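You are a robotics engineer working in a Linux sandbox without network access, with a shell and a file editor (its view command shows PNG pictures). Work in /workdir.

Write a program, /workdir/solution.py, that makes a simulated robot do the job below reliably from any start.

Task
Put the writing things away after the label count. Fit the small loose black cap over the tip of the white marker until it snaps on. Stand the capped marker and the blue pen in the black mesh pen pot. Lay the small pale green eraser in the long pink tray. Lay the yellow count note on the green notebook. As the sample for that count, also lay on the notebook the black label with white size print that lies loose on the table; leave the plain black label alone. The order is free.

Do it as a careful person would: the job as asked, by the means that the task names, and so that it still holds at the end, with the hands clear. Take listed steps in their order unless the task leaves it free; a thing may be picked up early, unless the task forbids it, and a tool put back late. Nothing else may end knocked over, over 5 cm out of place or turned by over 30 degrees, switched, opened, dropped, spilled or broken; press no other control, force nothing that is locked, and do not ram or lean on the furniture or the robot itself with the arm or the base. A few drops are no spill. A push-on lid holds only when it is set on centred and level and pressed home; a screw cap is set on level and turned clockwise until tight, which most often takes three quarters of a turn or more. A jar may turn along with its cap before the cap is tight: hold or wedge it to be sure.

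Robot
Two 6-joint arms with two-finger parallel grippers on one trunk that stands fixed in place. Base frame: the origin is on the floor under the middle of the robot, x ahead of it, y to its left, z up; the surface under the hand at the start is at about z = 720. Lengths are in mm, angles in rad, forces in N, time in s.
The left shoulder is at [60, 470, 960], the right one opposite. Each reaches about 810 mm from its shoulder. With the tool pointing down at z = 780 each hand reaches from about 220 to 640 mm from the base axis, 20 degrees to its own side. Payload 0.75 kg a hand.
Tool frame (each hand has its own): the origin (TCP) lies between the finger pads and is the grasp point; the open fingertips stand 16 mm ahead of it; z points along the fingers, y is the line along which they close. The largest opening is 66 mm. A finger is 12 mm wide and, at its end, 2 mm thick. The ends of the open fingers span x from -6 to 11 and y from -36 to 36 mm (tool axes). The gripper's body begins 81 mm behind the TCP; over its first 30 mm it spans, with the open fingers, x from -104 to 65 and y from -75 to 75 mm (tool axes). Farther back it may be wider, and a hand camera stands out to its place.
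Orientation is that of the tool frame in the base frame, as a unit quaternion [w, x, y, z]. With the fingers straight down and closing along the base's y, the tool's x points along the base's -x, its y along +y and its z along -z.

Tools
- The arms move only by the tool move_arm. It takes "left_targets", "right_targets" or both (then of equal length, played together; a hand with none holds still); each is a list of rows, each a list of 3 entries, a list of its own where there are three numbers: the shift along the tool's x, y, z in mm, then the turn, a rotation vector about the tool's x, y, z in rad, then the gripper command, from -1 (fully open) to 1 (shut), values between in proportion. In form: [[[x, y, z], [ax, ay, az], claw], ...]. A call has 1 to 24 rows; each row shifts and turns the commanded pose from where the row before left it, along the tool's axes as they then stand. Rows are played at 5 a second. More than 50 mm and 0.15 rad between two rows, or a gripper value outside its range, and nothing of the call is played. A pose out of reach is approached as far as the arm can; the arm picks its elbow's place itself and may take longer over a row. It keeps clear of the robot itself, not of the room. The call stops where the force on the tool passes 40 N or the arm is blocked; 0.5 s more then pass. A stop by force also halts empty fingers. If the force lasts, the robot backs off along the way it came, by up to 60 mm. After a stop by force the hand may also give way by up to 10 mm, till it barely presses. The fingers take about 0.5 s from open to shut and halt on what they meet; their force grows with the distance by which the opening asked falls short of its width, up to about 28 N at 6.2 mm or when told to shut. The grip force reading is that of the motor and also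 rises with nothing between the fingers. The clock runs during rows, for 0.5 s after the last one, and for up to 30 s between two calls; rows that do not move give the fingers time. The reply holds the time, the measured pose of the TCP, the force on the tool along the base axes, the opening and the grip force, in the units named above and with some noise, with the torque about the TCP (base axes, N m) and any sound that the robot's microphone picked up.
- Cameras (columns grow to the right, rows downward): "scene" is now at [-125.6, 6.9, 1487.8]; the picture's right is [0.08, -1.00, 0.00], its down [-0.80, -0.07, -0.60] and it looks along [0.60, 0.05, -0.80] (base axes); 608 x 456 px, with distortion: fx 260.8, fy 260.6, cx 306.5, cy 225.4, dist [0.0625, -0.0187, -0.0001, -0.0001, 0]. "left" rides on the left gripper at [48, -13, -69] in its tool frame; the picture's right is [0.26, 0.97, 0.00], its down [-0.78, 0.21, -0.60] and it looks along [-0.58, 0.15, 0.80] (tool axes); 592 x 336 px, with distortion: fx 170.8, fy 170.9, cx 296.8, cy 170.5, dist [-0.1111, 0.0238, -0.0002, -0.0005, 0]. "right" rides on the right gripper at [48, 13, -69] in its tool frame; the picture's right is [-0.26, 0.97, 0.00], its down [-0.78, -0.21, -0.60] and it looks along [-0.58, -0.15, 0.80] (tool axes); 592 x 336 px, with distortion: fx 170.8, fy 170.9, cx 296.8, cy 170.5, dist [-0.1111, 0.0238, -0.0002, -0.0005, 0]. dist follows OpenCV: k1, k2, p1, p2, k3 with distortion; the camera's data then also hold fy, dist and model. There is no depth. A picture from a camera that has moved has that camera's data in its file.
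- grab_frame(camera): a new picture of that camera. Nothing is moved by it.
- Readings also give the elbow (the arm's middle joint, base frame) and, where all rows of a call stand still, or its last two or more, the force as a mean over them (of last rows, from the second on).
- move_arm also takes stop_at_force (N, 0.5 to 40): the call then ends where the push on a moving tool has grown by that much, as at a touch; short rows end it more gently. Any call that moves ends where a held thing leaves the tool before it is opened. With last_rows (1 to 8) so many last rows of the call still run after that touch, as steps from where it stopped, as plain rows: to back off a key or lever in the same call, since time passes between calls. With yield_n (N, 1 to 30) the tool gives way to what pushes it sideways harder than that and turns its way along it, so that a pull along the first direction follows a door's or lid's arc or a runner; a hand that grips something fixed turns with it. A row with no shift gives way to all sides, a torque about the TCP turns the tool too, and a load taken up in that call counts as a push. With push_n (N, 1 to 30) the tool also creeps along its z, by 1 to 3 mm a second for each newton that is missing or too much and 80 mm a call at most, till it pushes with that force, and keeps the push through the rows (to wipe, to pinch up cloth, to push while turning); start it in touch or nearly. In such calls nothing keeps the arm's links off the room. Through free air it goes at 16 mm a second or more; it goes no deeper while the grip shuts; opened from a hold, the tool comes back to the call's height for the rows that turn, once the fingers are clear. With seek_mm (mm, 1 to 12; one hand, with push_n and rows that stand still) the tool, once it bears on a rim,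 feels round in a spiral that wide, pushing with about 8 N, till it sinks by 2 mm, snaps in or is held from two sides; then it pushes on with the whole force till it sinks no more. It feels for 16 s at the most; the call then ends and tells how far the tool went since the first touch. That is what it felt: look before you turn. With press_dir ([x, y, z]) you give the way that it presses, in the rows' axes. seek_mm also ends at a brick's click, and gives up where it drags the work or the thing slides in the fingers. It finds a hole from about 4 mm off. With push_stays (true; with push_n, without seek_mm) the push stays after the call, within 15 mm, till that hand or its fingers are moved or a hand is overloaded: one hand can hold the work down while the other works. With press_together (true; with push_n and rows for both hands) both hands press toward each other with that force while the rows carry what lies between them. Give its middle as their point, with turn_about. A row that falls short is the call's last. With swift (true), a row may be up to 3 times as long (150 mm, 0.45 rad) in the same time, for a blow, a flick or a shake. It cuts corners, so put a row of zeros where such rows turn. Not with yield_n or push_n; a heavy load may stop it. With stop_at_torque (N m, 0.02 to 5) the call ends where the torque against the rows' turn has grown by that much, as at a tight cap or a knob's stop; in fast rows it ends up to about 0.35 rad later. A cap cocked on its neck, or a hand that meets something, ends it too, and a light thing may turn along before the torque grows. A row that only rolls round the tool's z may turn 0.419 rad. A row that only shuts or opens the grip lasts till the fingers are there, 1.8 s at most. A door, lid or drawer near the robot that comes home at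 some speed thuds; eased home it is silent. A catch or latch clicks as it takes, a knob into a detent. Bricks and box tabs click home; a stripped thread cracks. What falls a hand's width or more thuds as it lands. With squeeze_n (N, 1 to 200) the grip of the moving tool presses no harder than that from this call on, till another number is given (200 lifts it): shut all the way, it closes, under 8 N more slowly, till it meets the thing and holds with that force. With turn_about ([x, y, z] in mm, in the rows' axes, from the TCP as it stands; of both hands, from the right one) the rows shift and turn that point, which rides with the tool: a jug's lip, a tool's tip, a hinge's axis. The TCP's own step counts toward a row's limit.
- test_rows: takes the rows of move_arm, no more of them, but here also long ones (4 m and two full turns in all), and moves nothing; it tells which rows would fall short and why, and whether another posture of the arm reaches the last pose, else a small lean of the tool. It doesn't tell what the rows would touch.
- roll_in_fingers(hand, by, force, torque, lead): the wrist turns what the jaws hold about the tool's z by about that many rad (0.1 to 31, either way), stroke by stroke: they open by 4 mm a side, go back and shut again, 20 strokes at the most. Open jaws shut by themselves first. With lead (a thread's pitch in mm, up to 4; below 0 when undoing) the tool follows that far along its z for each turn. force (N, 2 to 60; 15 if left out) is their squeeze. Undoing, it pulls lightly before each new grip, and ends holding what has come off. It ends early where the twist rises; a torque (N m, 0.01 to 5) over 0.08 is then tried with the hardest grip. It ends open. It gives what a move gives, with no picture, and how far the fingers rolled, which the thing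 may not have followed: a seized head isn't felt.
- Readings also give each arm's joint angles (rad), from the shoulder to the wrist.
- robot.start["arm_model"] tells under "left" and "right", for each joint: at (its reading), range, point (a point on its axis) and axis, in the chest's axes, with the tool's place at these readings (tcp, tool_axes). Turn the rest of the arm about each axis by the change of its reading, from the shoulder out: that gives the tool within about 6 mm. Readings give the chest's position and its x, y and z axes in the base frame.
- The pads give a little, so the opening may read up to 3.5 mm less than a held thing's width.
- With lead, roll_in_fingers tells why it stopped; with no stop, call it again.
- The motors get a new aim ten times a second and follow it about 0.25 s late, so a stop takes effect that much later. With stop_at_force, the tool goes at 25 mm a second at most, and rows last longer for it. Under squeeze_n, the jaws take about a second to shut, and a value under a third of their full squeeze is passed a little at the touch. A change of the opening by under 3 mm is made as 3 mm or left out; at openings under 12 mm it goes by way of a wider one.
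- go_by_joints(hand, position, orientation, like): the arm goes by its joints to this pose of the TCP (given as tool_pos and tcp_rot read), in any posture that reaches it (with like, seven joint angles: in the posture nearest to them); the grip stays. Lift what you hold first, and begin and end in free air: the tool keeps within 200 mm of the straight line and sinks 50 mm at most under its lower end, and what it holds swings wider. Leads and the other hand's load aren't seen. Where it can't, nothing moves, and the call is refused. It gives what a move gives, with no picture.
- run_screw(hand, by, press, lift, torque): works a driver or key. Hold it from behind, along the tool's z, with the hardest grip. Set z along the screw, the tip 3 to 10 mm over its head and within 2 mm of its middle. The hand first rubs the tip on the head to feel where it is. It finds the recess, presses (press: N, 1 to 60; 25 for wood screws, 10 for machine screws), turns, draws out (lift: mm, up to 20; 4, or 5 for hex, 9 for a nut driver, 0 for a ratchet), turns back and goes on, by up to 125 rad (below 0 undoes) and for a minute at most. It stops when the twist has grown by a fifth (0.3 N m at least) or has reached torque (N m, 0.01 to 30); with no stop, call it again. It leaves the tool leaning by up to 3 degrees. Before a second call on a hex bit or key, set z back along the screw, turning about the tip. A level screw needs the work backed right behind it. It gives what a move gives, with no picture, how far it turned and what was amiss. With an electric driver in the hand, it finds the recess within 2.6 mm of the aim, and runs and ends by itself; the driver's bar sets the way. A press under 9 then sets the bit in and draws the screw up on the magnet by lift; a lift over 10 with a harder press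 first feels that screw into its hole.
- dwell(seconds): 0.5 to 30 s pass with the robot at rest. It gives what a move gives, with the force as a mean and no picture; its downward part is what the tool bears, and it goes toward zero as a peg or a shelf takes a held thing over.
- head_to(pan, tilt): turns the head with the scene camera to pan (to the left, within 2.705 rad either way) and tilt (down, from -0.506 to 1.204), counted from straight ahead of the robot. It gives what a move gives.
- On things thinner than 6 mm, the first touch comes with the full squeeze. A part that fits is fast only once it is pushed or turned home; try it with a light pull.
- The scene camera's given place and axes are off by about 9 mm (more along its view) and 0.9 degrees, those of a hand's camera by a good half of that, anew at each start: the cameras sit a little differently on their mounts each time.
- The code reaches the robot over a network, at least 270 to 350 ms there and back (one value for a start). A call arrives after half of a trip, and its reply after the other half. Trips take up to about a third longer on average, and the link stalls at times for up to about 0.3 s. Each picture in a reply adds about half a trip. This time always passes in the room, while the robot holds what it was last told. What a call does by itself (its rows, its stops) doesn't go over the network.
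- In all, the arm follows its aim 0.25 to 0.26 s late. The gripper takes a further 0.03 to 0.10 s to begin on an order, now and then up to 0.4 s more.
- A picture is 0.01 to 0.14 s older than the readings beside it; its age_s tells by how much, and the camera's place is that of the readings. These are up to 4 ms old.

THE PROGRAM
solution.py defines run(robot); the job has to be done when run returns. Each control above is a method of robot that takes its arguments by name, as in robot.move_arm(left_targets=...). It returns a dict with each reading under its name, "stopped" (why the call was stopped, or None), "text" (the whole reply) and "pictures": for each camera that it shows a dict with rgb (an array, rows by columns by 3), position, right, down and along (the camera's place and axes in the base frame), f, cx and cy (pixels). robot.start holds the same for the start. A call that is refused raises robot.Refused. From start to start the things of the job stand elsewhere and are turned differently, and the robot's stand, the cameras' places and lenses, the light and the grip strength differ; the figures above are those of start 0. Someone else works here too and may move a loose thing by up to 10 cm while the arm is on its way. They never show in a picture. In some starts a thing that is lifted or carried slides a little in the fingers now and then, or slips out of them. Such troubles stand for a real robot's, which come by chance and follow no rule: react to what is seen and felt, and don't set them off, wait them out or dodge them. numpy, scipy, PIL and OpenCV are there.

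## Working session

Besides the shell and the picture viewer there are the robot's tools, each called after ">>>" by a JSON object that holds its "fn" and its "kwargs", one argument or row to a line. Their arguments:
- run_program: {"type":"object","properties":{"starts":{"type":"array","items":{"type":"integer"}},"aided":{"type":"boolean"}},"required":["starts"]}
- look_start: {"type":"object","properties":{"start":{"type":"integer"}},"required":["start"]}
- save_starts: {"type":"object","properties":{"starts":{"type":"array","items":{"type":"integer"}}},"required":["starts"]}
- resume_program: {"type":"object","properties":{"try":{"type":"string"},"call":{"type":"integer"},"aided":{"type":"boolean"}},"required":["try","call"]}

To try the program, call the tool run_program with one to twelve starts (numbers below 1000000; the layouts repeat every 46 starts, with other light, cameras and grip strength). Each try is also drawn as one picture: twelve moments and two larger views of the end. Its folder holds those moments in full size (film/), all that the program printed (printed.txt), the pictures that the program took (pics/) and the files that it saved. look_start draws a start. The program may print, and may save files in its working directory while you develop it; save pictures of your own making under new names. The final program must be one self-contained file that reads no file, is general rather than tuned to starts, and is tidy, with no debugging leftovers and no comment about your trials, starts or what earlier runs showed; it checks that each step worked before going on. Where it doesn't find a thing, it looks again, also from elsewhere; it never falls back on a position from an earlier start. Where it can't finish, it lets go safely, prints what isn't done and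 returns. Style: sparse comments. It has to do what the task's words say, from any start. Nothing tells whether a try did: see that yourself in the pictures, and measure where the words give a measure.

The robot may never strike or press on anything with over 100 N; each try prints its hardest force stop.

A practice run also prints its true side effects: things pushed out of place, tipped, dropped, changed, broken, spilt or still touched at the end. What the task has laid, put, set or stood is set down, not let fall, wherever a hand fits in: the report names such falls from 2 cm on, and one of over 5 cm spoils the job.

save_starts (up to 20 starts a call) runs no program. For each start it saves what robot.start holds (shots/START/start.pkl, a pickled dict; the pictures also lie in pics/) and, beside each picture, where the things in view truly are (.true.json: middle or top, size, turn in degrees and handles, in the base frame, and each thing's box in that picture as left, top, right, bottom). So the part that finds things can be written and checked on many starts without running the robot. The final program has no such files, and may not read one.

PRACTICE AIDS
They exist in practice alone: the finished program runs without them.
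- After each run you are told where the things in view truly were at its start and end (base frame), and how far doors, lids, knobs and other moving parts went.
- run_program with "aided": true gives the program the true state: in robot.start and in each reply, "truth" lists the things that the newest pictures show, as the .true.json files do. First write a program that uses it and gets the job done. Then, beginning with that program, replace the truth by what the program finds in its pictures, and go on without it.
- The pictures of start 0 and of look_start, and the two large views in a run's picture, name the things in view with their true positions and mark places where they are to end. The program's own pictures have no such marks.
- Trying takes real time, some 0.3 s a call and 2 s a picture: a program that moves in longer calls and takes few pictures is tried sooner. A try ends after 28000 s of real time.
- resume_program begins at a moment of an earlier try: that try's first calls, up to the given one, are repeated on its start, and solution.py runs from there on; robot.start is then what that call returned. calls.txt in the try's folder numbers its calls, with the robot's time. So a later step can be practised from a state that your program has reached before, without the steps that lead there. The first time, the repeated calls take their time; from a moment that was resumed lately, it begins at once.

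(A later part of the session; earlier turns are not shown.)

```bash
cd /workdir && cat src/p5_desk.py; cat dev/fake.py dev/dbg.py dev/mk.py dev/off.py dev/t.py
```

```text
# ---------------------------------------------------------------- the desk

DECK = box((-200, 160), (-600, 600), (600, 833))
# fingertip position, then yaw, lean and its bearing in degrees, for the left hand; the right one mirrors it
SURVEY = [(300, 250, 870, 0, 0, 0), (380, 100, 870, -50, 10, -50), (300, 40, 860, -110, 25, -80),
          (330, 0, 870, 60, 10, -70), (380, 60, 860, 100, 35, -60), (290, 160, 900, 50, 15, 100),
          (400, 150, 870, -10, 0, 0)]
SWEEP = [(330, 300, 900, 0, 10, 0), (340, 90, 900, -20, 10, 0)]
PARK = (240, 470, 960, 0, 0, 0)


def station(arm, place):
    mirror = np.array([1, arm.sign, 1, arm.sign, 1, arm.sign])
    return (mirror * place)[:3].astype(float), downward(*np.radians(mirror * place)[3:])


def around(p, within):
    return np.repeat(p[:2], 2) + within * np.array([-1, 1, -1, 1])


class Desk:
    """What lies where, and how the hands get about."""

    def __init__(self, robot):
        self.robot = robot
        self.arms = self.left, self.right = Arm(robot, "left"), Arm(robot, "right")
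        self.things, self.fixed, self.leave = {}, [DECK], []
        self.near = self.back = self.head = self.last_view = None

    def other(self, arm):
        return self.right if arm is self.left else self.left

    def look(self, arm=None):
        view = arm.look() if arm else View(self.robot.grab_frame(camera="scene")["pictures"]["scene"])
        if not arm and self.head:
            view.p, view.R = self.head
        self.mask(view, arm)
        self.last_view = view
        return view

    def mask(self, view, arm):
        view.hide([corners((x, x + 60), (y, y + 60), (833,)) for x in (-20, 40, 100) for y in range(-600, 600, 60)])
        view.hide([piece for other in self.arms if other is not arm for piece in other.pieces()])

    def survey(self):
        """Calibrate on the table, and learn where it ends and where the clutter begins."""
        views = []
        for arm in self.arms:
            arm.opening = OPEN
            arm.follow(arm.between(arm.goal, arm.solve(*station(arm, PARK))))
        for arm in self.arms:
            arm.take(self.robot.head_to(pan=0.0, tilt=0.98) if arm is self.left else self.left.reply)
        views.append(View(self.robot.grab_frame(camera="scene")["pictures"]["scene"]))
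        self.mask(views[0], None)
        for arm in self.arms:
            own = []
            for place in SURVEY + [PARK]:
                arm.follow(arm.between(arm.goal, arm.solve(*station(arm, place))), rest=2)
                own += [arm.look()] * (place is not PARK)
            fit_mount(arm, own)
            for view in own:
                arm.locate(view)
                self.mask(view, arm)
            views += own
        calibrate(self.arms, views)
        self.head = views[0].p, views[0].R
        self.measure(views)
        return views

    def measure(self, views):
        points = grid(120, 720, -520, 200, 4)
        wood = np.median(top_view(views, points, "wood"), 1) > 0.5
        _, labels, stats, _ = cv2.connectedComponentsWithStats(np.uint8(top_view(views, points, "teal") > 0.5))
        if len(stats) < 2 or not wood.any():
            raise Trouble("the table wasn't recognised")
        mat = points[labels == 1 + stats[1:, 4].argmax()]
        self.near, self.back = points[wood.argmax(), 0, 0], np.percentile(mat[:, 0], 2)
        bags = (-900, np.percentile(mat[:, 1], 98) - 40)
        self.fixed += [box((self.back + 10, 1100), (-900, 500), (TABLE, TABLE + 74)),
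                       box((self.back + 35, 1100), bags, (TABLE, TABLE + 105)),
                       box((self.back + 110, 1100), bags, (TABLE, TABLE + 280))]

    def obstacles(self, ignore=()):
        return self.fixed + [thing for name, thing in self.things.items() if name not in ignore]

    def clearance(self, arm, width, ignore=(), alone=False, bare=False):
        """A function that tells the room around the hand and its load at a pose."""
        obstacles, other = self.obstacles(ignore), self.other(arm)
        p, R = station(other, PARK) if alone else other.pose()
        partner = cKDTree(p + hand_points(round(other.width)) @ R.T)
        hand = hand_points(round(width))
        upper = np.flatnonzero(hand[:, 2] < -25)
        if arm.load and not bare:
            ends = np.vstack(arm.load.pieces())
            hand = np.vstack([hand, ends[::3], np.linspace(arm.load.along(arm.load.low[0]),
                                                           arm.load.along(arm.load.high[0]), 12)])

        def room(p, R):
            points = p + hand @ R.T
            return min(points[upper, 2].min() - TABLE, partner.query(points, distance_upper_bound=60)[0].min() - 8,
                       *(thing.distance(points).min() for thing in obstacles))
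        return room

    def choose(self, arm, options, width, ignore=(), via=(45 * Z,), **how):
        """Of (cost, position, orientation) the cheapest that has reach and room, also when shifted by via."""
        room, best = self.clearance(arm, width, ignore, **how), (np.inf, None)
        for cost, p, R in sorted(options, key=lambda option: option[0]):
            if cost > best[0]:
                break
            if norm(level(p - 216 * R[:, 2] - arm.shoulder)) > 600:
                continue
            q = arm.solve(p, R)
            if q is None or any(arm.solve(p + shift, R, q) is None for shift in via):
                continue
            gap = min(room(p + t * shift, R) for shift in via for t in np.linspace(0, 1, 2 + int(norm(shift) / 25)))
            cost += 12 * ramp(gap, 18, 3) ** 2 + 4 * ramp(q[1], 1.06, 1.16) + 3 * ramp(q[4], 0.5, 0.2)
            cost += 4 * ramp(abs(q[5]), 2.6, 3.0)
            if gap > 3 and cost < best[0]:
                best = cost, (p, R)
        if best[1] is None:
            raise Blocked(f"no room or reach for the {arm.side} hand")
        return best[1]

    def travel(self, arm, p, R, ignore=(), **options):
        """Go to a pose by the lowest way that has room."""
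        goal = arm.solve(np.asarray(p, float), R)
        if goal is None:
            raise Blocked(f"the {arm.side} hand can't reach")
        room = self.clearance(arm, max(arm.opening, arm.width), ignore)

        def raised(q, z):
            p, R = arm.pose(q)
            inward = unit(level(arm.shoulder - p))
            paths = (arm.straight(at_height(p + pull * inward, max(z, p[2])), R, 30, q) for pull in (0, 30, 70, 120))
            return next(filter(None, paths), [q])

        def margin(path):
            poses = [arm.pose(q) for q in path]
            return min(min(room(p, R), arm.held(q).bottom - TABLE + 10 if arm.load else 99)
                       for (p, R), q in zip(poses, path))

        ways = []
        for z in TABLE + np.array([40, 70, 110, 150, 190, 240, 290]):
            up, down = raised(arm.goal, z), raised(goal, z)[::-1]
            across = arm.between(up[-1], down[0])
            ways.append((margin(across), len(ways), up + up[-1:] + across + down + [goal]))
            if ways[-1][0] > 22:
                break
        gap, _, path = max(ways)
        if gap < 3:
            raise Blocked(f"no free way for the {arm.side} hand")
        self.check(arm, arm.follow(path, **options))

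    def check(self, arm, why=None):
        if why:
            raise Trouble(f"the {arm.side} arm stopped: {why}")

    def visit(self, arm, place):
        self.travel(arm, *station(arm, place))

    def park(self, arm):
        if norm(arm.pose()[0] - station(arm, PARK)[0]) > 30:
            self.visit(arm, PARK)

    def find(self, kind, views, area=None, floor=TABLE, upright=False, ignore=(), least=0.5):
        """The best fit of a thing in an area of the bare table or another floor, or None."""
        model = resting(kind, floor, upright)
        zone = np.array([self.near + 12, self.back + 50, -620, 460])
        if area is not None:
            zone = np.c_[np.maximum(zone[::2], area[::2]), np.minimum(zone[1::2], area[1::2])].ravel()
        others = self.leave + [thing for name, thing in self.things.items() if name not in (kind, "note", *ignore)]
        fits = []
        for score, guess in search(model, views, zone, 4 if kind in ("pot", "tray", "notebook") else 2, others):
            def sight(view):
                seen = view.sees(np.vstack(guess.pieces())[None]).mean()
                return (0.1 + seen) * (view.p[2] - TABLE) / norm(view.p - guess.p) ** 2
            if score > 0.1:
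                nearest = sorted(views, key=sight)[-4:]
                turns = (0, np.pi) if len(model.parts) > 1 else (0,)
                fit = max((guess.at(guess.p, rot(turn * Z) @ guess.R).fit(nearest) for turn in turns),
                          key=lambda thing: thing.match)
                fits.append((fit.match + 0.5 * score, len(fits), fit))
        return max(fits)[2] if fits and max(fits)[0] > least + 0.15 else None

    def refind(self, kind, views, within=125):
        """Look for a thing around where it was. Tells how far it has moved."""
        old = self.things[kind]
        new = old.fit(views)
        if new.match < 0.6:
            new = self.find(kind, views, around(old.p, within), old.bottom, abs(old.axis[2]) > 0.9)
            if new is None:
                raise Trouble(f"the {kind} isn't where it was")
        self.things[kind] = new
        return norm(new.p - old.p) + 0.5 * new.high[0] * norm(new.axis - old.axis)

    def approach(self, arm, kind, grips, width, rise=42.0, via=()):
        """Bring the open fingers over a thing, and return the pose for the grip."""
        for _ in range(4):
            old = self.things[kind]
            p, R = self.choose(arm, grips(old), width, [kind], (rise * Z, *via))
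            arm.opening = width
            self.travel(arm, p + rise * Z, R)
            if self.refind(kind, [self.look(arm)]) < 7:
                new = self.things[kind]
                turn = new.R @ old.R.T
                return new.p + turn @ (p - old.p), turn @ R
        raise Trouble(f"the {kind} keeps moving")

    def lower(self, arm, p, R, last=9.0):
        self.check(arm, arm.line(p + last * Z, R, step=12))
        arm.settle(1.0)
        self.check(arm, arm.line(p, R, step=4))
        arm.settle(1.0, tries=2)


def leaning_grips(p, closing, pitches, rolls=(0,), width=0.0, both_ways=True):
    """Options for fingertips just over p that close along a level direction."""
    for flip, pitch, roll in itertools.product((1, -1) if both_ways else (1,), np.radians(pitches), np.radians(rolls)):
        R = frame(flip * np.cross(closing, -Z), -Z) @ rot(roll * X) @ rot(pitch * Y)
        yield 6 * abs(pitch) + 25 * abs(roll), p + (5 * abs(np.sin(pitch)) + width / 2 * abs(np.sin(roll))) * Z, R


"""planning-only dry run on the saved layouts with a perfect robot"""
from off import *
from common import load,truth
import traceback
NAMES={'marker':'marker pen','pen':'pen','cap':'marker cap','pot':'pen pot','eraser':'eraser','note':'count note','label':'lone size label','notebook':'notebook','tray':'long pink tray'}
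class FR:
    class Refused(Exception): pass
    def __init__(s,n): s.start=load(n)
def send(self,aims,openings=None,**o):
    if openings: self.opening=openings[-1]
    self.aim=aims[-1].copy(); self.q=self.goal.copy(); self.width=max(self.opening,12 if self.opening==0 else 0); CNT[0]+=1; CNT[1]+=len(aims)
CNT=[0,0]
Arm.send=send; Arm.take0=Arm.take
Arm.settle=lambda *a,**k:True
Arm.lift_off=lambda *a,**k:None
Arm.FRICTION=np.zeros((2,6)).tolist()
class F(Tidy):
    def look(s,arm=None): return None
    def refind(s,*a,**k): return 0
    def holding(s,a): return True
    def sight_load(s,*a,**k): return 1
    def confirm(s,k,a): s.done.add(k); s.ev.append(k[:4]+'!')
    def take_stock(s,v=None): pass
    def survey(s): pass
    def press_together(s,f,n): s.right.snapped=True
    def slide(s,k): Tidy.slide(s,k); s.ev.append('slide')
    def lay_down(s,a,b=None): Tidy.lay_down(s,a,b); s.ev.append('lay-'+a.side[0])
    def pick(s,a,k,*x): Tidy.pick(s,a,k,*x); s.ev.append(f'{a.side[0]}:{k[:4]}{np.degrees(np.arccos(min(1,-a.pose()[1][2,2]))):.0f}')
def setup(n,moved=None):
    T=truth(n); r=FR(n); d=F(r); d.ev=[]; d.printed=True
    for a in d.arms: a.take=lambda r:None; a.q=a.goal=a.aim=a.solve(*station(a,PARK))
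    ref=None
    for k,off in(('count note',(0,0)),('lone size label',(40,110)),('marker pen',(36,11)),('marker cap',(161,140)),('tape tag',(-83,100))):
        if k in T: ref=np.array(T[k]['centre'][:2])+off; break
    for k,off in(('count note',(0,0)),('lone size label',(40,110)),('marker pen',(36,11)),('marker cap',(161,140))):
        T.setdefault(k,{'centre':[*(ref-off),720],**({'yaw':-90} if 'marker' in k else {})})
    for k,nm in NAMES.items():
        if nm not in T: print('   missing',nm); continue
        t=T[nm]; m=resting(k,upright=k in('cap','pot'))
        d.things[k]=m.at(at_height(t['centre'],m.p[2]),rot(np.radians(t.get('yaw',20)+{'marker':90,'pen':180}.get(k,0))*Z)@m.R)
    d.near=ref[0]-270; d.back=d.near+325; e=ref[1]-190
    d.fixed+=[box((d.back+10,1100),(-900,500),(720,794)),box((d.back+35,1100),(-900,e),(720,825)),box((d.back+110,1100),(-900,e),(720,1000))]
    return d
if __name__=='__main__':
    for n in map(int,sys.argv[1:]):
        d=setup(n); t=time.time(); CNT[:]=0,0
        try: d.work()
        except Exception as e: traceback.print_exc(limit=-3)
        print(n,*d.ev,'LEFT' if d.left_to_do() else '',*d.left_to_do(),CNT,round(time.time()-t),flush=True)
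import pickle
np.set_printoptions(precision=1,suppress=True,linewidth=200)
def TT(rep):
    return {x['name']+('_top' if 'top' in x else ''):x for x in rep['truth']}
class Rec:
    """records pictures and readings"""
    def __init__(s,r): s._r=r; s.start=r.start; s.Refused=r.Refused; s.log=[]; s.truth=TT(r.start) if 'truth' in r.start else {}
    def __getattr__(s,n):
        def f(**kw):
            rep=getattr(s._r,n)(**kw); s.log.append((n,kw,dict(rep)))
            if rep.get('truth'): s.truth.update(TT(rep))
            return rep
        return f
    def dump(s): pickle.dump(dict(start=dict(s.start),log=s.log),open('log.pkl','wb'))
def loadcal(robot,A):
    c=min(CALS,key=lambda c:norm(np.array(c[0])-robot.start['left_tool_pos']))[1]
    for s,a in A.items(): a.errors,a.mount=c[s]
    return c
def st(a,tag=''):
    p,R=a.pose(); g,G=a.pose(a.goal)
    ex=[l for l in a.reply['text'].split('\n') if not l.startswith(('time','left_','right_','chest','head','left joints','right joints'))]
    print(tag,a.side[0],'t',a.reply['time'],'p',p,'err',p-g,np.degrees(rotvec(R@G.T)),'F',a.force,'w',a.width,a.grip,*ex)
def tr(robot,n):
    t=robot.truth[n]; print('   ',n,t['centre'],t.get('own_corners',''),t.get('lies_open',''),t.get('tilt',''),t.get('top_z',''))
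def sheet(robot,a,n,tag=''):
    a.look(); t=robot.truth[n]; c=np.array(t['own_corners']); e=[norm(c[i]-c[i-1]) for i in range(4)]
    print('   ',tag,t['centre'],'edges',np.array(e),'open',t['lies_open'],'top',t['top_z'],'w',a.width,a.grip)
    k=int(np.argmax(e)); return c.mean(0),bearing(c[k]-c[k-1])
NAMES={'marker':'marker pen','pen':'pen','cap':'marker cap','pot':'pen pot','eraser':'eraser','note':'count note','label':'lone size label','notebook':'notebook','tray':'long pink tray'}
def quick(robot,cls,only=None):
    """desk with stored calibration and true places"""
    d=cls(robot); c=loadcal(robot,{'left':d.left,'right':d.right}); T=robot.truth; d.G=c['gauge']
    for k,n in NAMES.items():
        t=c['truth'][n]; m=resting(k,upright=k in('cap','pot'))
        d.things[k]=m.at(at_height(t['centre']+d.G,m.p[2]),rot(np.radians(t.get('yaw',20)+{'marker':90,'pen':180}.get(k,0))*Z)@m.R)
    d.near=d.things['note'].p[0]-270; d.back=d.near+325
    e=d.things['note'].p[1]-190; d.fixed+=[box((d.back+10,1000),(-800,400),(720,794)),box((d.back+35,1000),(-800,e),(720,825)),box((d.back+110,1000),(-800,e),(720,1000))]
    return d
def snum(robot): 
    import os; return int(os.getcwd().split('start')[-1].split('_')[0])
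import sys,glob,pickle,base64,os
# mk.py [test file] [calibration runs...]
s=''.join(open(f).read() for f in sorted(glob.glob('/workdir/src/p*.py')))
if len(sys.argv)>1:
    s+=open('/workdir/dev/dbg.py').read()
    C=[]
    for r in sys.argv[2:]:
        C.append((pickle.load(open(f'/workdir/runs/{r}/log.pkl','rb'))['start']['left_tool_pos'],pickle.load(open(f'/workdir/dev/{r}.cal','rb'))))
    s+=f"import base64\nCALS=pickle.loads(base64.b64decode({base64.b64encode(pickle.dumps(C))!r}))\n"
    s+=open(sys.argv[1]).read()
open('/workdir/solution.py','w').write(s.rstrip()+'\n')
import sys,pickle,time,importlib; sys.path.insert(0,'/workdir/dev')
import glob
src=''.join(open(f).read() for f in sorted(glob.glob('/workdir/src/p*.py')))
exec(compile(src,'src','exec'))
np.set_printoptions(precision=1,suppress=True,linewidth=200)
class Replay:
    def __init__(s,run):
        D=pickle.load(open(f'/workdir/runs/{run}/log.pkl','rb')); s.start=D['start']; s.log=D['log']; s.truth={}
        for rep in [s.start]+[l[2] for l in s.log]:
            for t in rep.get('truth') or []: s.truth.setdefault(t['name']+('_top' if 'top' in t else ''),t)
    def grab_frame(s,camera): return s.cur
    def views(s,arms):
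        out=[]
        for n,kw,rep in s.log:
            if n=='grab_frame':
                s.cur=rep; c=kw['camera']
                out.append(View(rep['pictures'][c]) if c=='scene' else arms[c].look())
            elif 'left_tool_pos' in rep:
                for a in arms.values(): a.take(rep)
        return out
def lm_err(v,T):
    out=[]
    for n,z in(('lone size label',720.7),('tape tag',721),('stray blank label',720.7)):
        if n not in T: continue
        p=np.mean(T[n]['own_corners'],0) if 'own_corners' in T[n] else np.array(T[n]['centre'])
        if (v.p[2]-720)/norm(p-v.p)<0.55: continue
        G=grid(p[0]-25,p[0]+25,p[1]-25,p[1]+25,.5,z)
        if not v.sees(G).all(): continue
        o=v.sample(G).astype(float); d=np.linalg.norm(o-np.median(o.reshape(-1,3),0),axis=-1); b=(d>0.5*np.percentile(d,97)).astype(np.uint8)
        n_,lab,st,ce=cv2.connectedComponentsWithStats(b); i=1+np.argmax(st[1:,4])
        mo=cv2.moments(cv2.convexHull(np.argwhere(lab==i).astype(np.int32)))
        if 200<mo['m00']/4<600: out.append((n[:4],np.array([mo['m10'],mo['m01']])/mo['m00']*.5-25))
    return out
def calibrated(run,cal=None):
    r=Replay(run); A={s:Arm(r,s) for s in('left','right')}
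    c=pickle.load(open(f'/workdir/dev/{cal or run}.cal','rb'))
    for s,a in A.items(): a.errors,a.mount=c[s]
    V=r.views(A)
    if not cal: V[0].p,V[0].R=c['scene']
    return r,A,V
RUNS=[f'005_start{s}' for s in(0,1,4,9,11,16)]
def gauge(V,T): return np.r_[np.median([e for v in V[1:] for n,e in lm_err(v,T)],0),0]
def overlay(v,things,size=380,pad=14):
    uv=np.vstack([v.project(np.vstack(t.pieces())) for t in things]); c=(uv.min(0)+uv.max(0))/2; h=(uv.max(0)-uv.min(0)).max()/2+pad; s=size/2/h
    M=np.array([[s,0,size/2-s*c[0]],[0,s,size/2-s*c[1]]]); im=cv2.warpAffine(v.rgb[...,::-1],M,(size,size),flags=cv2.INTER_CUBIC)
    for t in things:
        for col,l,here,n in t.outline(v):
            for p in here: cv2.circle(im,tuple(np.int32((M@np.r_[p,1])*8)),8,(0,255,0) if t.kind!='notebook' else (0,0,255),-1,shift=3)
    cv2.putText(im,' '.join(f'{t.kind} {t.match:.2f}' for t in things),(2,12),0,.45,(0,255,255))
    return im
def sheet(ims,cols,name='a'):
    ims=list(ims)+[np.zeros_like(ims[0])]*(-len(ims)%cols)
    cv2.imwrite(f'/workdir/dev/v/{name}.png',np.vstack([np.hstack(ims[i:i+cols]) for i in range(0,len(ims),cols)]))
def run(robot):
    robot=Rec(robot); d=quick(robot,Tidy)
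    try: body(robot,d,snum(robot))
    except Trouble as e: print('TROUBLE',e)
    finally:
        robot.dump()
        for a in d.arms: d.visit(a,(330,420,900,0,20,120))
def state(robot,d,a,k,tag,look=True):
    if look: d.look(a)
    t=robot.truth[NAMES[k]]; c=np.array(t['own_corners']); e=[norm(c[i]-c[i-1]) for i in range(4)]
    print('   ',k,tag,t['centre'],'edges',np.array(e),'open',t['lies_open'],'top',t['top_z'],'w',a.width,a.grip)
def bow(robot,d,k,F,close):
    a=d.left; d.park(d.right); w=2*d.things[k].high[0]+7
    p,R=d.approach(a,k,d.bow_grips,w); print('seen err',d.things[k].p-d.G-robot.truth[NAMES[k]]['centre'],d.things[k].match); d.lower(a,p,R); a.press(-F*Z); st(a)
    a.fingers(close,rest=1); state(robot,d,a,k,'shut'); a.lift_off(); why=a.line(p+30*Z,R,step=7); state(robot,d,a,k,'lifted '+str(why))
    a.line(p+[-30,60,40]); a.line(p+30*Z); robot.dwell(seconds=10)
    a.line(p+1*Z,R,step=6); state(robot,d,a,k,'down'); a.fingers(w+4); a.lift_off(); a.line(p+40*Z,R); state(robot,d,a,k,'free')
def body(robot,d,s):
    L,R=d.arms; d.park(L)
    P={0:(7,0,6,17,34),1:(4,1,6,15,30),4:(7,0,6,19,38),9:(5,0,4,17,26),11:(7,1,8,15,34),16:(10,0,6,17,22)}[s]
    a=R if d.things['note'].p[1]<-10 else L
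    if a is L: d.park(R)
    p,Rr=d.approach(a,'marker',lambda t:leaning_grips(at_height(t.along(-20),TABLE+2),t.R[:,1],(0,10,-10,20,-20)),34); d.lower(a,p,Rr); a.fingers(0); a.lift_off(); a.line(p+25*Z)
    g=at_height(d.things['notebook'].p,737) if a is L else np.array([d.back-90,-600,723.]); Rr=downward()
    a.hold(d.things.pop('marker').at(p+25*Z)); a.load=None
    d.travel(a,g+30*Z,Rr,ignore=['notebook']); a.line(g,step=6); a.fingers(34); a.line(g+50*Z)
    for k,close in(('note',P[4]),('label',P[3])):
        for _ in range(2):
            try: d.slide(k,*P[:2]); state(robot,d,L,k,'slid',False)
            except Blocked as e: print(e); break
        try: bow(robot,d,k,P[2],close)
        except Blocked as e: print(e)
        d.things[k]=d.things[k].at(at_height(robot.truth[NAMES[k]]['centre']+d.G,720.3))
```

```bash
cd /workdir && sed -n 1,300p src/p6_jobs.py
```

```text
# ---------------------------------------------------------------- the jobs

FIXTURES = ("notebook", "tray", "pot")
SHEETS = {"note": 37.0, "label": 19.5}  # the opening that bows each just enough to hold it
ROUND = np.radians(np.arange(0, 360, 30))
SEAT = 54.5  # the middle of the fitted cap, along the marker


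class Tidy(Desk):
    """The steps of the job."""

    def __init__(self, robot):
        super().__init__(robot)
        self.done, self.capped, self.printed = set(), False, False
        self.rested, self.sweeps = {}, 0

    # -------- taking stock

    def take_stock(self, views=None):
        """Find everything afresh, and note what is where it belongs."""
        views = views or self.sweep()
        before, self.things, self.done = self.things, {}, set()
        held = [arm.load.kind for arm in self.arms if arm.load]
        for kind in FIXTURES:
            self.note(kind, self.find(kind, views, upright=kind == "pot", least=0.4) or before.get(kind))
        for kind in ("pen", "capped marker" if self.capped else "marker", "note", "cap", "eraser", "label"):
            if kind in held or kind == "cap" and self.capped:
                continue
            thing = self.put_away(kind, views)
            if thing:
                self.done.add(kind)
            self.note(kind, thing or self.loose(kind, views))

    def note(self, kind, thing):
        if thing:
            self.things[kind] = thing

    def sweep(self):
        views, self.sweeps = [], self.sweeps + 1
        for arm in self.arms:
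            self.park(arm)
        views.append(self.look())
        for arm in self.arms:
            for place in SWEEP:
                turn = (0, 70, -70)[self.sweeps % 3]
                with contextlib.suppress(Blocked):
                    self.visit(arm, np.add(place, (0, 0, 0, turn, 0, 0)))
                    views.append(self.look(arm))
            self.park(arm)
        return views

    def loose(self, kind, views):
        found = [self.find(kind, views)]
        if kind == "cap":
            found.append(self.find(kind, views, upright=True))
        if not any(found) and "notebook" in self.things:
            found.append(self.on_notebook(kind, views))
        return max(filter(None, found), key=lambda thing: thing.match + 0.1 * thing.axis[2], default=None)

    def put_away(self, kind, views):
        """The thing, if the views show it where it belongs."""
        if kind in ("pen", "capped marker") and "pot" in self.things:
            return self.in_pot(kind, views)
        if kind == "eraser" and "tray" in self.things:
            tray = self.things["tray"]
            thing = self.find(kind, views, around(tray.p, 215), TABLE + 4, ignore=["tray"])
            return thing if thing and np.all(abs((thing.p - tray.p) @ tray.R)[:2] < tray.high[:2] - 7) else None
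        if kind in SHEETS and "notebook" in self.things:
            return self.on_notebook(kind, views, Thing(kind, Z).high[0])

    def on_notebook(self, kind, views, margin=0.0):
        book = self.things["notebook"]
        thing = self.find(kind, views, around(book.p, 125), book.bottom + 13, ignore=["notebook"])
        return thing if thing and np.all(abs((thing.p - book.p) @ book.R)[:2] < book.high[:2] - margin) else None

    def in_pot(self, kind, views):
        pot, model = self.things["pot"], Thing(kind, Z)
        colour, part = model.parts[0]
        feet = [at_height(pot.p, TABLE + 4) + r * heading(a) for r in (9, 19, 29) for a in ROUND]
        tops = [at_height(pot.p, TABLE + 98) + r * heading(a + b) for r in (14, 31) for a in ROUND for b in (0, 0.26)]
        feet, tops = np.array(list(itertools.product(feet, tops))).transpose(1, 0, 2)
        axes = (tops - feet) / np.linalg.norm(tops - feet, axis=1)[:, None]
        places = np.linspace(part[:, 0].min() + 15, part[:, 0].max(), 12) - model.low[0]
        score = top_view(views, feet[:, None] + places[:, None] * axes[:, None], colour).mean(1)
        k = score.argmax()
        return model.at(feet[k] - model.low[0] * axes[k], frame(axes[k], X)) if score[k] > 0.45 else None

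    def need(self, *kinds):
        for kind in kinds:
            if kind not in self.things:
                raise Trouble(f"the {kind} wasn't found")
        return self.things[kinds[0]]

    def confirm(self, kind, arm):
        thing = self.put_away(kind, [self.look(arm)])
        if not thing:
            raise Trouble(f"the {kind} isn't seen where it was put")
        self.things[kind] = thing
        self.done.add(kind)

    # -------- picking up and setting down

    def holding(self, arm):
        if arm.load.kind not in SHEETS:
            return 4.5 < arm.width < 27
        p, R = arm.pose()
        view = arm.look()
        view.clear[:] = 1
        between = p + corners((-4, 0, 4), (-3, 0, 3), (-4, -8))[None] @ R.T
        return top_view([view], between, arm.load.parts[0][0]).mean() > 0.5

    def pick(self, arm, kind, grips, width=34):
        self.choose(arm, grips(self.need(kind)), width, [kind], alone=True)
        self.make_way(arm)
        p, R = self.approach(arm, kind, grips, width)
        self.lower(arm, p, R)
        if kind in SHEETS:
            arm.press(-6 * Z)
            arm.fingers(SHEETS[kind], steps=4)
        else:
            arm.fingers(0)
        thing = self.things.pop(kind)
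        self.rested[kind] = thing.R
        arm.hold(thing)
        if kind not in SHEETS:
            arm.load = arm.load.at(arm.load.p * [1, 0, 1], turn_onto(arm.load.axis, unit(
                arm.load.axis * ([1, 0, 1] if abs(arm.load.axis[1]) < 0.7 else [0, 1, 0]))) @ arm.load.R)
        arm.lift_off()
        self.check(arm, arm.line(p + 30 * Z, R, step=10))
        if not self.holding(arm):
            raise Trouble(f"the {kind} wasn't gripped")

    def make_way(self, arm):
        self.park(self.other(arm))

    def release_width(self, arm):
        return 2 * arm.load.high[0] + 8 if arm.load.kind in SHEETS else min(arm.width + 11, OPEN)

    def set_down(self, arm, targets, onto=None, rise=35.0):
        """Carry the load to the best of some targets, look at what it goes onto, and let it go there."""
        def options():
            for cost, target in targets():
                p, R = arm.pose_for(target)
                yield cost + 6 * np.arccos(-R[2, 2]), p, R

        kind, width = arm.load.kind, self.release_width(arm)
        for _ in range(4):
            p, R = self.choose(arm, options(), width, [onto], [rise * Z])
            self.travel(arm, p + rise * Z, R)
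            if onto is None:
                break
            old, load = self.things[onto], arm.load
            views = [self.look(arm)]
            if not self.holding(arm):
                raise Trouble(f"the {kind} slipped out")
            moved = self.refind(onto, views)
            if onto == "pot":
                self.sight_load(arm, views)
            if moved < (25 if onto == "notebook" else 8):
                p, R = arm.pose_for(load.at(p + R @ load.p + self.things[onto].p - old.p, R @ load.R))
                break
        else:
            raise Trouble(f"the {onto} keeps moving")
        if onto == "pot":
            self.check(arm, arm.line(p + 104 * Z, R, step=12))
            arm.settle(1.5)
        self.check(arm, arm.line(p + 9 * Z, R, step=14))
        arm.settle(1.5, tries=2)
        self.check(arm, arm.line(p, R, step=4, push=0 * Z))
        self.things[kind], arm.load = arm.held(), None
        arm.fingers(width, steps=3)
        arm.lift_off()
        arm.line(p + 55 * Z, R, step=14)

    def sight_load(self, arm, views, loose=1.0):
        """See how the load really sits in the fingers."""
        p, R = arm.pose()
        thing = arm.held()
        grip = thing.along((p - thing.p) @ thing.axis)
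        freedom = [np.r_[size * R[:, k], 0, 0, 0] for k, size in enumerate((3.0, 0.7 * loose, 3.0))]
        freedom += [size * np.r_[np.cross(R[:, k], thing.p - grip), R[:, k]]
                    for k, size in enumerate((0.025 * loose, 0.12, 0.025 * loose))]
        guesses = [thing.at(grip + rot(turn * R[:, 1]) @ (thing.p - grip), rot(turn * R[:, 1]) @ thing.R)
                   for turn in (0, -0.15, 0.15)]
        fit = max((guess.fit(views, np.array(freedom), (9, 6, 4, 2.5)) for guess in guesses),
                  key=lambda fit: fit.match - 0.15 * norm(fit.axis - thing.axis))
        if fit.match > 0.3:
            arm.hold(fit)
        return fit.match

    def spots(self, step=20):
        return grid(max(self.near + 60, 240), self.back - 40, -330, 330, step).reshape(-1, 3)

    def gap(self, points, ignore=()):
        """Room on the table around these points."""
        return np.min([thing.distance(points + 2 * Z) for thing in self.obstacles(ignore)], 0)

    def lay_down(self, arm, for_arm=None):
        """Set the load on a free part of the table, within easy reach of an arm."""
        kind, for_arm = arm.load.kind, for_arm or arm
        model = arm.load.at(np.zeros(3), self.rested[kind])
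        spots = self.spots()

        def targets():
            for turn in ROUND:
                thing = model.at(spots[0], rot(turn * Z) @ model.R)
                ends = np.linspace(-1, 1, 7)[:, None, None] * thing.high[0] * level(thing.axis)
                gaps = self.gap(spots + ends).min(0)
                far = np.linalg.norm(spots - at_height(for_arm.shoulder, TABLE), axis=1)
                costs = 8 * ramp(gaps, 50, 15) + 0.15 * np.maximum(far - 530, 0) + 5 * ramp(spots[:, 0], 300, 240)
                costs += 0.005 * np.linalg.norm(spots - arm.pose()[0], axis=1) + 1 - np.cos(turn)
                for k in np.flatnonzero(gaps > 12):
                    yield costs[k], thing.at(spots[k] + (0.5 - model.bottom) * Z)
        self.set_down(arm, targets)

    def cross_grips(self, thing, places=(0,), pitches=(0, 10, -10, 20, -20, 30, -30)):
        for place in places:
            p = at_height(thing.along(place), thing.bottom + 1.7)
            for cost, p, R in leaning_grips(p, thing.R[:, 1], pitches, (0, 8, -8), 20):
                yield cost + 0.08 * abs(place), p, R

    def fetch(self, arm, kind, grips):
        """Pick a thing up; if that is too awkward, one hand first moves it to a better place."""
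        for _ in range(2):
            with contextlib.suppress(Blocked):
                return self.pick(arm, kind, grips)
            thing = self.need(kind)
            places = np.linspace(-0.45, 0.45, 5) * thing.high[0]
            for mover in sorted(self.arms, key=lambda arm: norm(thing.p - arm.shoulder)):
                with contextlib.suppress(Blocked):
                    if not mover.load:
                        self.pick(mover, kind, self.cap_grips if kind == "cap" else
                                  lambda thing: self.cross_grips(thing, places))
                        break
            else:
                break
            self.lay_down(mover, arm)
        self.pick(arm, kind, grips)

    # -------- eraser

    def eraser(self):
        def grips(eraser):
            yield from self.cross_grips(eraser)
            for cost, p, R in self.cross_grips(eraser.at(eraser.p, rot(np.pi / 2 * Z) @ eraser.R)):
                yield cost + 6, p, R

        def targets():
            tray = self.things["tray"]
            for place, turn in itertools.product(np.arange(-180, 181, 20), ROUND):
                R = rot((bearing(tray.axis) - bearing(self.rested["eraser"][:, 0]) + turn) * Z) @ self.rested["eraser"]
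                p = at_height(tray.along(place), TABLE + 8.5)
                yield 3 * abs(np.sin(turn)) + 0.003 * norm(p - self.right.pose()[0]), self.right.load.at(p, R)

        self.need("eraser", "tray")
        self.fetch(self.right, "eraser", grips)
        self.set_down(self.right, targets, "tray")
        self.confirm("eraser", self.right)

    # -------- note and label

    def bow_grips(self, sheet):
        for k in range(2 if sheet.kind == "note" else 1):
            yield from leaning_grips(at_height(sheet.p, sheet.bottom + 2), sheet.R[:, k], (0, 7, -7, 14, -14))

    def approach(self, arm, kind, *args, **options):
        pose = super().approach(arm, kind, *args, **options)
        if kind == "label" and not self.printed:
            label = self.things.pop(kind)
            face = label.p + grid(-11, 11.5, -4.5, 5, 0.5, 0) @ label.R.T
            blue = self.last_view.sample(face, self.last_view.light)[..., 2]
            self.printed = np.percentile(blue, 97) > 1.35 * np.median(blue)
            if not self.printed:
                self.leave.append(label)
                raise Trouble("this label is the plain one")
            self.things[kind] = label
        return pose

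    def slide(self, kind):
        """Slide a sheet with the fingertips toward where the left hand can take it."""
        sheet = self.things[kind]
        size, width = sheet.high[0] + 4, round(sheet.high[0] * 0.8)
        room = self.clearance(self.left, 2 * size, [kind], alone=True)

        def awkward(p):
            gap = max(room(p, R) for cost, p, R in self.bow_grips(sheet.at(p)) if cost == 0)
            return max(0, norm(level(p - self.left.shoulder)) - 550) + 3 * np.clip(25 - gap, 0, 35)

        def touches(sheet):
            for yaw, lean in itertools.product(ROUND, (0, 10, 20, 30, -10, -20, -30)):
                p, closing = at_height(sheet.p, TABLE + 2.5), rot(yaw * Z) @ sheet.axis
                for cost, p, R in leaning_grips(p, closing, [lean], both_ways=False):
                    yield cost + abs(np.sin(yaw)), p, R

        goals = self.spots()
        goals = goals[np.linalg.norm(goals - sheet.p, axis=1) < 260]
        ways = np.linspace(at_height(sheet.p, TABLE), goals, 20)[3:]
        goals = goals[self.gap(ways, [kind]).min(0) > min(size + 8, self.gap(sheet.p, [kind]) - 2)]
        now = awkward(sheet.p)
        ranked = sorted((awkward(p) + 0.08 * norm(p - sheet.p), k) for k, p in enumerate(goals))
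```

```bash
cd /workdir && sed -n 300,600p src/p6_jobs.py
```

```text
        ranked = sorted((awkward(p) + 0.08 * norm(p - sheet.p), k) for k, p in enumerate(goals))
        arms = sorted(self.arms, key=lambda arm: norm(sheet.p - arm.shoulder))
        for (cost, k), arm in itertools.product(ranked[:12] + ranked[12::5], arms):
            shift = level(goals[k] - sheet.p)
            if cost > now - 8:
                break
            try:
                self.choose(arm, touches(sheet), width, [kind], (42 * Z, shift), alone=True)
            except Blocked:
                continue
            self.make_way(arm)
            p, R = self.approach(arm, kind, touches, width, via=[shift])
            if norm(self.things[kind].p - sheet.p) < 10:
                self.lower(arm, p, R)
                arm.press(-7 * Z)
                self.check(arm, arm.line(p + shift - Z, R, step=9, push=-7 * Z))
                self.things[kind] = self.things[kind].at(self.things[kind].p + level(arm.pose()[0] - p))
                arm.lift_off()
                arm.line(p + shift + 42 * Z, R)
                self.refind(kind, [self.look(arm)])
            return
        raise Blocked(f"there is no way to slide the {kind}")

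    def sheet(self, kind):
        def targets():
            book, load = self.things["notebook"], self.left.load
            for x, y in itertools.product(np.arange(-36, 37, 18), np.arange(-60, 61, 20)):
                p = at_height(book.p + book.R @ [x, y, 0], book.bottom + 13 + 1.3)
                apart = self.gap(p, [kind, "notebook"]) - load.high[0]
                for turn in ROUND * (apart > 10):
                    yield (0.02 * np.hypot(x, y) + 8 * ramp(apart, 30, 10) + 1 - np.cos(turn) + 99 * (apart <= 10),
                           load.at(p, rot(turn * Z) @ self.rested[kind]))

        width = 2 * self.need(kind, "notebook").high[0] + 7
        for _ in range(5):
            with contextlib.suppress(Blocked):
                self.pick(self.left, kind, self.bow_grips, width)
                break
            self.slide(kind)
        else:
            raise Trouble(f"the {kind} didn't slide")
        self.set_down(self.left, targets, "notebook")
        self.confirm(kind, self.left)

    # -------- marker and pen

    def offering_grips(self, stick):
        """Grips that leave the stick's front end free and in sight of the hand's camera."""
        for back in (46, 56, 66):
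            for cost, p, R in self.cross_grips(stick, [stick.high[0] - back], (0, 10, -10, 20, -20)):
                if R[:, 0] @ stick.axis > 0:
                    yield cost + 0.2 * (back - 46) - 4 * R[:, 2] @ stick.axis, p, R

    def cap_grips(self, cap):
        if abs(cap.axis[2]) < 0.9:
            yield from self.cross_grips(cap, pitches=(0, 10, -10, 20, -20))
            return
        for yaw, pitch, roll in itertools.product(ROUND, (0, 8, -8, 16, -16, 24, -24), (0, 6, -6)):
            for cost, p, R in leaning_grips(cap.p, heading(yaw), [pitch], [roll], both_ways=False):
                yield cost + 5 * np.cos(yaw) ** 2, cap.p + 1.5 * Z, R

    def right_poses(self, place):
        """Poses of the right hand with its load on the axis of the left hand's stick."""
        stick, across = self.left.held(), self.left.pose()[1][:, 2]
        for roll in np.r_[ROUND, ROUND + 0.26]:
            p, R = self.right.pose_for(self.right.load.at(stick.along(place), stick.R @ rot(roll * X)))
            if R[2, 2] < -0.45:
                yield 5 * (1 - abs(R[:, 1] @ across)) + 2 * R[2, 2], p, R

    def meet(self, place, width):
        """Hold the stick out, and bring the right hand's load onto its axis short of a place."""
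        left, right = self.arms
        if abs(right.load.axis[2]) > 0.7:
            axes = [rot(turn * Z) @ unit([0, -1, up]) for turn in (0, 0.4, -0.4) for up in (1.0, 1.4)]
        else:
            axes = [rot(turn * Z) @ unit([way, 0, 0.1]) for turn in (0, 0.3, -0.3) for way in (1, -1)]
        x = (self.near + self.back) / 2 - 20
        for (dx, y, z), axis in itertools.product(((0, 20, 855), (0, 70, 885), (40, 20, 900), (-30, -20, 930)), axes):
            end = np.array([max(x, 320) + dx, y, z])
            options = []
            for roll in np.r_[ROUND, ROUND + 0.26]:
                p, R = left.pose_for(left.load.at(end - left.load.high[0] * axis, frame(axis, Z) @ rot(roll * X)))
                if R[2, 2] < -0.4:
                    options.append((4 * norm(R[:, 2] - unit([0, -1, -1])), p, R))
            with contextlib.suppress(Blocked):
                self.make_way(left)
                self.travel(left, *self.choose(left, options, OPEN * 0.6, via=[-20 * axis]))
                left.settle(2.0, tries=1)
                self.sight_load(left, [self.look(left)])
                axis = left.held().axis
                p, R = self.choose(right, self.right_poses(place), width, via=[80 * axis], bare=True)
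                self.travel(right, p + 80 * axis, R)
                return
        raise Blocked("the hands find no place to meet")

    def line_up(self, place, step=12.0, **options):
        """Put the right hand's load on the stick's axis at a place, keeping its roll."""
        stick, load = self.left.held(), self.right.held(self.right.goal)
        p, R = self.right.pose_for(load.at(stick.along(place), turn_onto(load.axis, stick.axis) @ load.R))
        self.check(self.right, self.right.line(p, R, step=step, **options))

    def apart(self):
        """Where the right hand's load is: along the stick, and off its axis."""
        stick, load = self.left.held(), self.right.held()
        offset = stick.R.T @ (load.along(load.low[0]) - stick.p)
        return offset[0] - load.low[0], norm(offset[1:])

    def press_together(self, force, neutral):
        rows = {}
        for arm, aim, sign in zip(self.arms, neutral, (1, -1)):
            aims = list(np.linspace(arm.aim, aim + arm.leaning(sign * force, aim), 4)[[1, 2, 3, 3]])
            rows[arm.side + "_targets"], arm.aim = arm.rows(aims, [arm.opening] * 4), aims[-1]
        reply = self.robot.move_arm(**rows)
        for arm in self.arms:
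            arm.take(reply)
            if reply["stopped"]:
                arm.aim = arm.q.copy()
                arm.resync()
        self.check(self.right, reply["stopped"])

    def push_cap_home(self):
        left, right = self.arms
        self.line_up(SEAT + 39)
        for _ in range(3):
            right.settle(0.6, slack=left.held().axis)
            views = [self.look(arm) for arm in self.arms]
            for arm in self.arms:
                if self.sight_load(arm, views, loose=2.0) < 0.2 or not self.holding(arm):
                    raise Trouble(f"the {arm.load.kind} isn't seen in the fingers")
            log("apart", self.apart())
            if self.apart()[1] < 1.0:
                break
            self.line_up(SEAT + 39, step=4)
        self.line_up(SEAT + 27, step=4)
        right.settle(0.6, slack=left.held().axis)
        right.snapped = False
        for place in (SEAT + 14, SEAT + 2):
            self.line_up(place, step=4, push=0 * Z)
            left.take(right.reply)
            log("in", self.apart())
        neutral, axis = [arm.aim.copy() for arm in self.arms], left.held().axis
        for force in range(4, 33, 3):
            depth = self.apart()[0] - SEAT
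            if right.snapped or depth < -9 or depth > 8 and force > 8:
                break
            self.press_together(force * axis, neutral)
            log("push", force, self.apart(), right.snapped)
        self.press_together(0 * axis, neutral)
        if not right.snapped:
            before = self.apart()[0]
            self.line_up(before + 16, step=3, push=0 * Z)
            left.take(right.reply)
            if self.apart()[0] - before > 5:
                self.line_up(SEAT + 55)
                return False
        return True

    def cap_marker(self):
        left, right = self.arms
        self.need("marker", "cap")
        self.fetch(left, "marker", self.offering_grips)
        self.fetch(right, "cap", self.cap_grips)
        for attempt in range(4):
            if attempt == 0 or abs(right.load.axis[2]) < 0.7:
                self.meet(SEAT, right.width)
            if self.push_cap_home():
                break
            if abs(right.load.axis[2]) < 0.7:  # it was lying, so either end may be the open one
                right.load = right.load.at(right.load.p, right.load.R @ rot(np.pi * Z))
        else:
            raise Trouble("the cap doesn't snap on")
        self.capped, self.rested["capped marker"] = True, self.rested["marker"]
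        left.load = Thing("capped marker", left.load.p, left.load.R)
        if abs(right.load.axis[2]) > 0.9:
            right.hold(left.held())
            self.withdraw(left)
        else:
            self.withdraw(right)

    def withdraw(self, arm):
        """Let go of what the other hand holds too."""
        arm.load = None
        arm.fingers(40)
        arm.resync()
        p, R = arm.pose()
        self.check(arm, arm.line(p - 60 * R[:, 2], R, step=12))

    def hand_over(self):
        """The right hand takes the stick by its front end, in line with the fingers."""
        left, right = self.arms
        right.load, right.opening = left.load.at((left.load.high[0] - 20) * Z, frame(-Z, X)), 34
        try:
            self.meet(0, 34)
            self.line_up(34)
            right.settle(1.0, slack=left.held().axis)
            if self.sight_load(left, [self.look(arm) for arm in self.arms], loose=2.0) < 0.2:
                raise Trouble(f"the {left.load.kind} isn't seen in the fingers")
            self.line_up(0, step=8)
            right.settle(0.8, slack=left.held().axis)
            right.fingers(0)
            left.take(right.reply)
            if not self.holding(right) or not self.holding(left):
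                raise Trouble(f"the {left.load.kind} wasn't handed over")
        except (Trouble, self.robot.Refused):
            self.withdraw(right)
            raise
        right.hold(left.held())
        self.withdraw(left)

    def stick(self, kind):
        left, right = self.arms

        def targets():
            pot, load = self.things["pot"], right.load
            others = [self.things[name] for name in self.done & {"pen", "capped marker"}]
            for way, roll in itertools.product(map(heading, ROUND), ROUND):
                axis = unit(Z + 0.13 * way)
                thing = load.at(at_height(pot.p, TABLE + 3) + 12 * way - load.low[0] * axis, frame(axis, way) @ rot(roll * X))
                shaft = np.linspace(thing.along(load.low[0]), thing.along(load.high[0]), 8)
                yield sum(30 * ramp(other.distance(shaft).min(), 30, 5) + 5 * way @ unit(level(other.axis))
                          for other in others), thing

        self.need("pot")
        if kind == "marker" and not self.capped:
            self.cap_marker()
        kind = "capped marker" if kind == "marker" else kind
        if not right.load:
            if not left.load:
                self.fetch(left, kind, self.offering_grips)
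            self.hand_over()
        self.sight_load(right, [self.look(arm) for arm in self.arms])
        self.make_way(right)
        self.set_down(right, targets, "pot", rise=150)
        self.confirm(kind, right)

    # -------- the whole job

    def recover(self):
        """Free both hands and bring them clear."""
        for arm in self.arms[::-1]:
            with contextlib.suppress(Trouble, self.robot.Refused):
                arm.resync()
                if arm.load and not self.holding(arm):
                    arm.load = None
                if not arm.load:
                    arm.fingers(max(arm.width, 30))
                if arm.pose()[0][2] < TABLE + 30:
                    arm.lift_off()
                    arm.line(arm.pose()[0] + 35 * Z)
        for arm in self.arms[::-1]:
            with contextlib.suppress(Trouble, self.robot.Refused):
                if arm.load:
                    self.lay_down(arm)

    def left_to_do(self):
        return [job for job in ("eraser", "label", "marker", "pen", "note")
                if {"marker": "capped marker"}.get(job, job) not in self.done]

    def work(self):
        failures = collections.Counter()
        self.take_stock(self.survey())
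        while self.left_to_do():
            job = min(self.left_to_do(), key=lambda job: failures[job] // 2)
            if self.right.load:
                job = self.right.load.kind.split()[-1]
            if failures[job] >= 10:
                break
            log("job", job)
            try:
                self.eraser() if job == "eraser" else self.sheet(job) if job in SHEETS else self.stick(job)
                if not self.left_to_do():
                    self.take_stock()
                    failures.update(self.left_to_do())
            except (Trouble, self.robot.Refused) as trouble:
                print(f"{job}: {trouble}")
                failures[job] += 2 if isinstance(trouble, Blocked) else 1
                busy = any(arm.load for arm in self.arms)
                self.recover()
                if busy or failures[job] > 2 or not isinstance(trouble, Blocked):
                    self.take_stock()


def log(*words):
    pass


def run(robot):
    tidy = Tidy(robot)
    try:
        tidy.work()
    except (Trouble, robot.Refused) as trouble:
        print("Stopped:", trouble)
    tidy.recover()
    for arm in tidy.arms:
        with contextlib.suppress(Trouble, robot.Refused):
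            tidy.park(arm)
    print("Not done: " + ", ".join(tidy.left_to_do()) if tidy.left_to_do() else "Everything is put away.")
```

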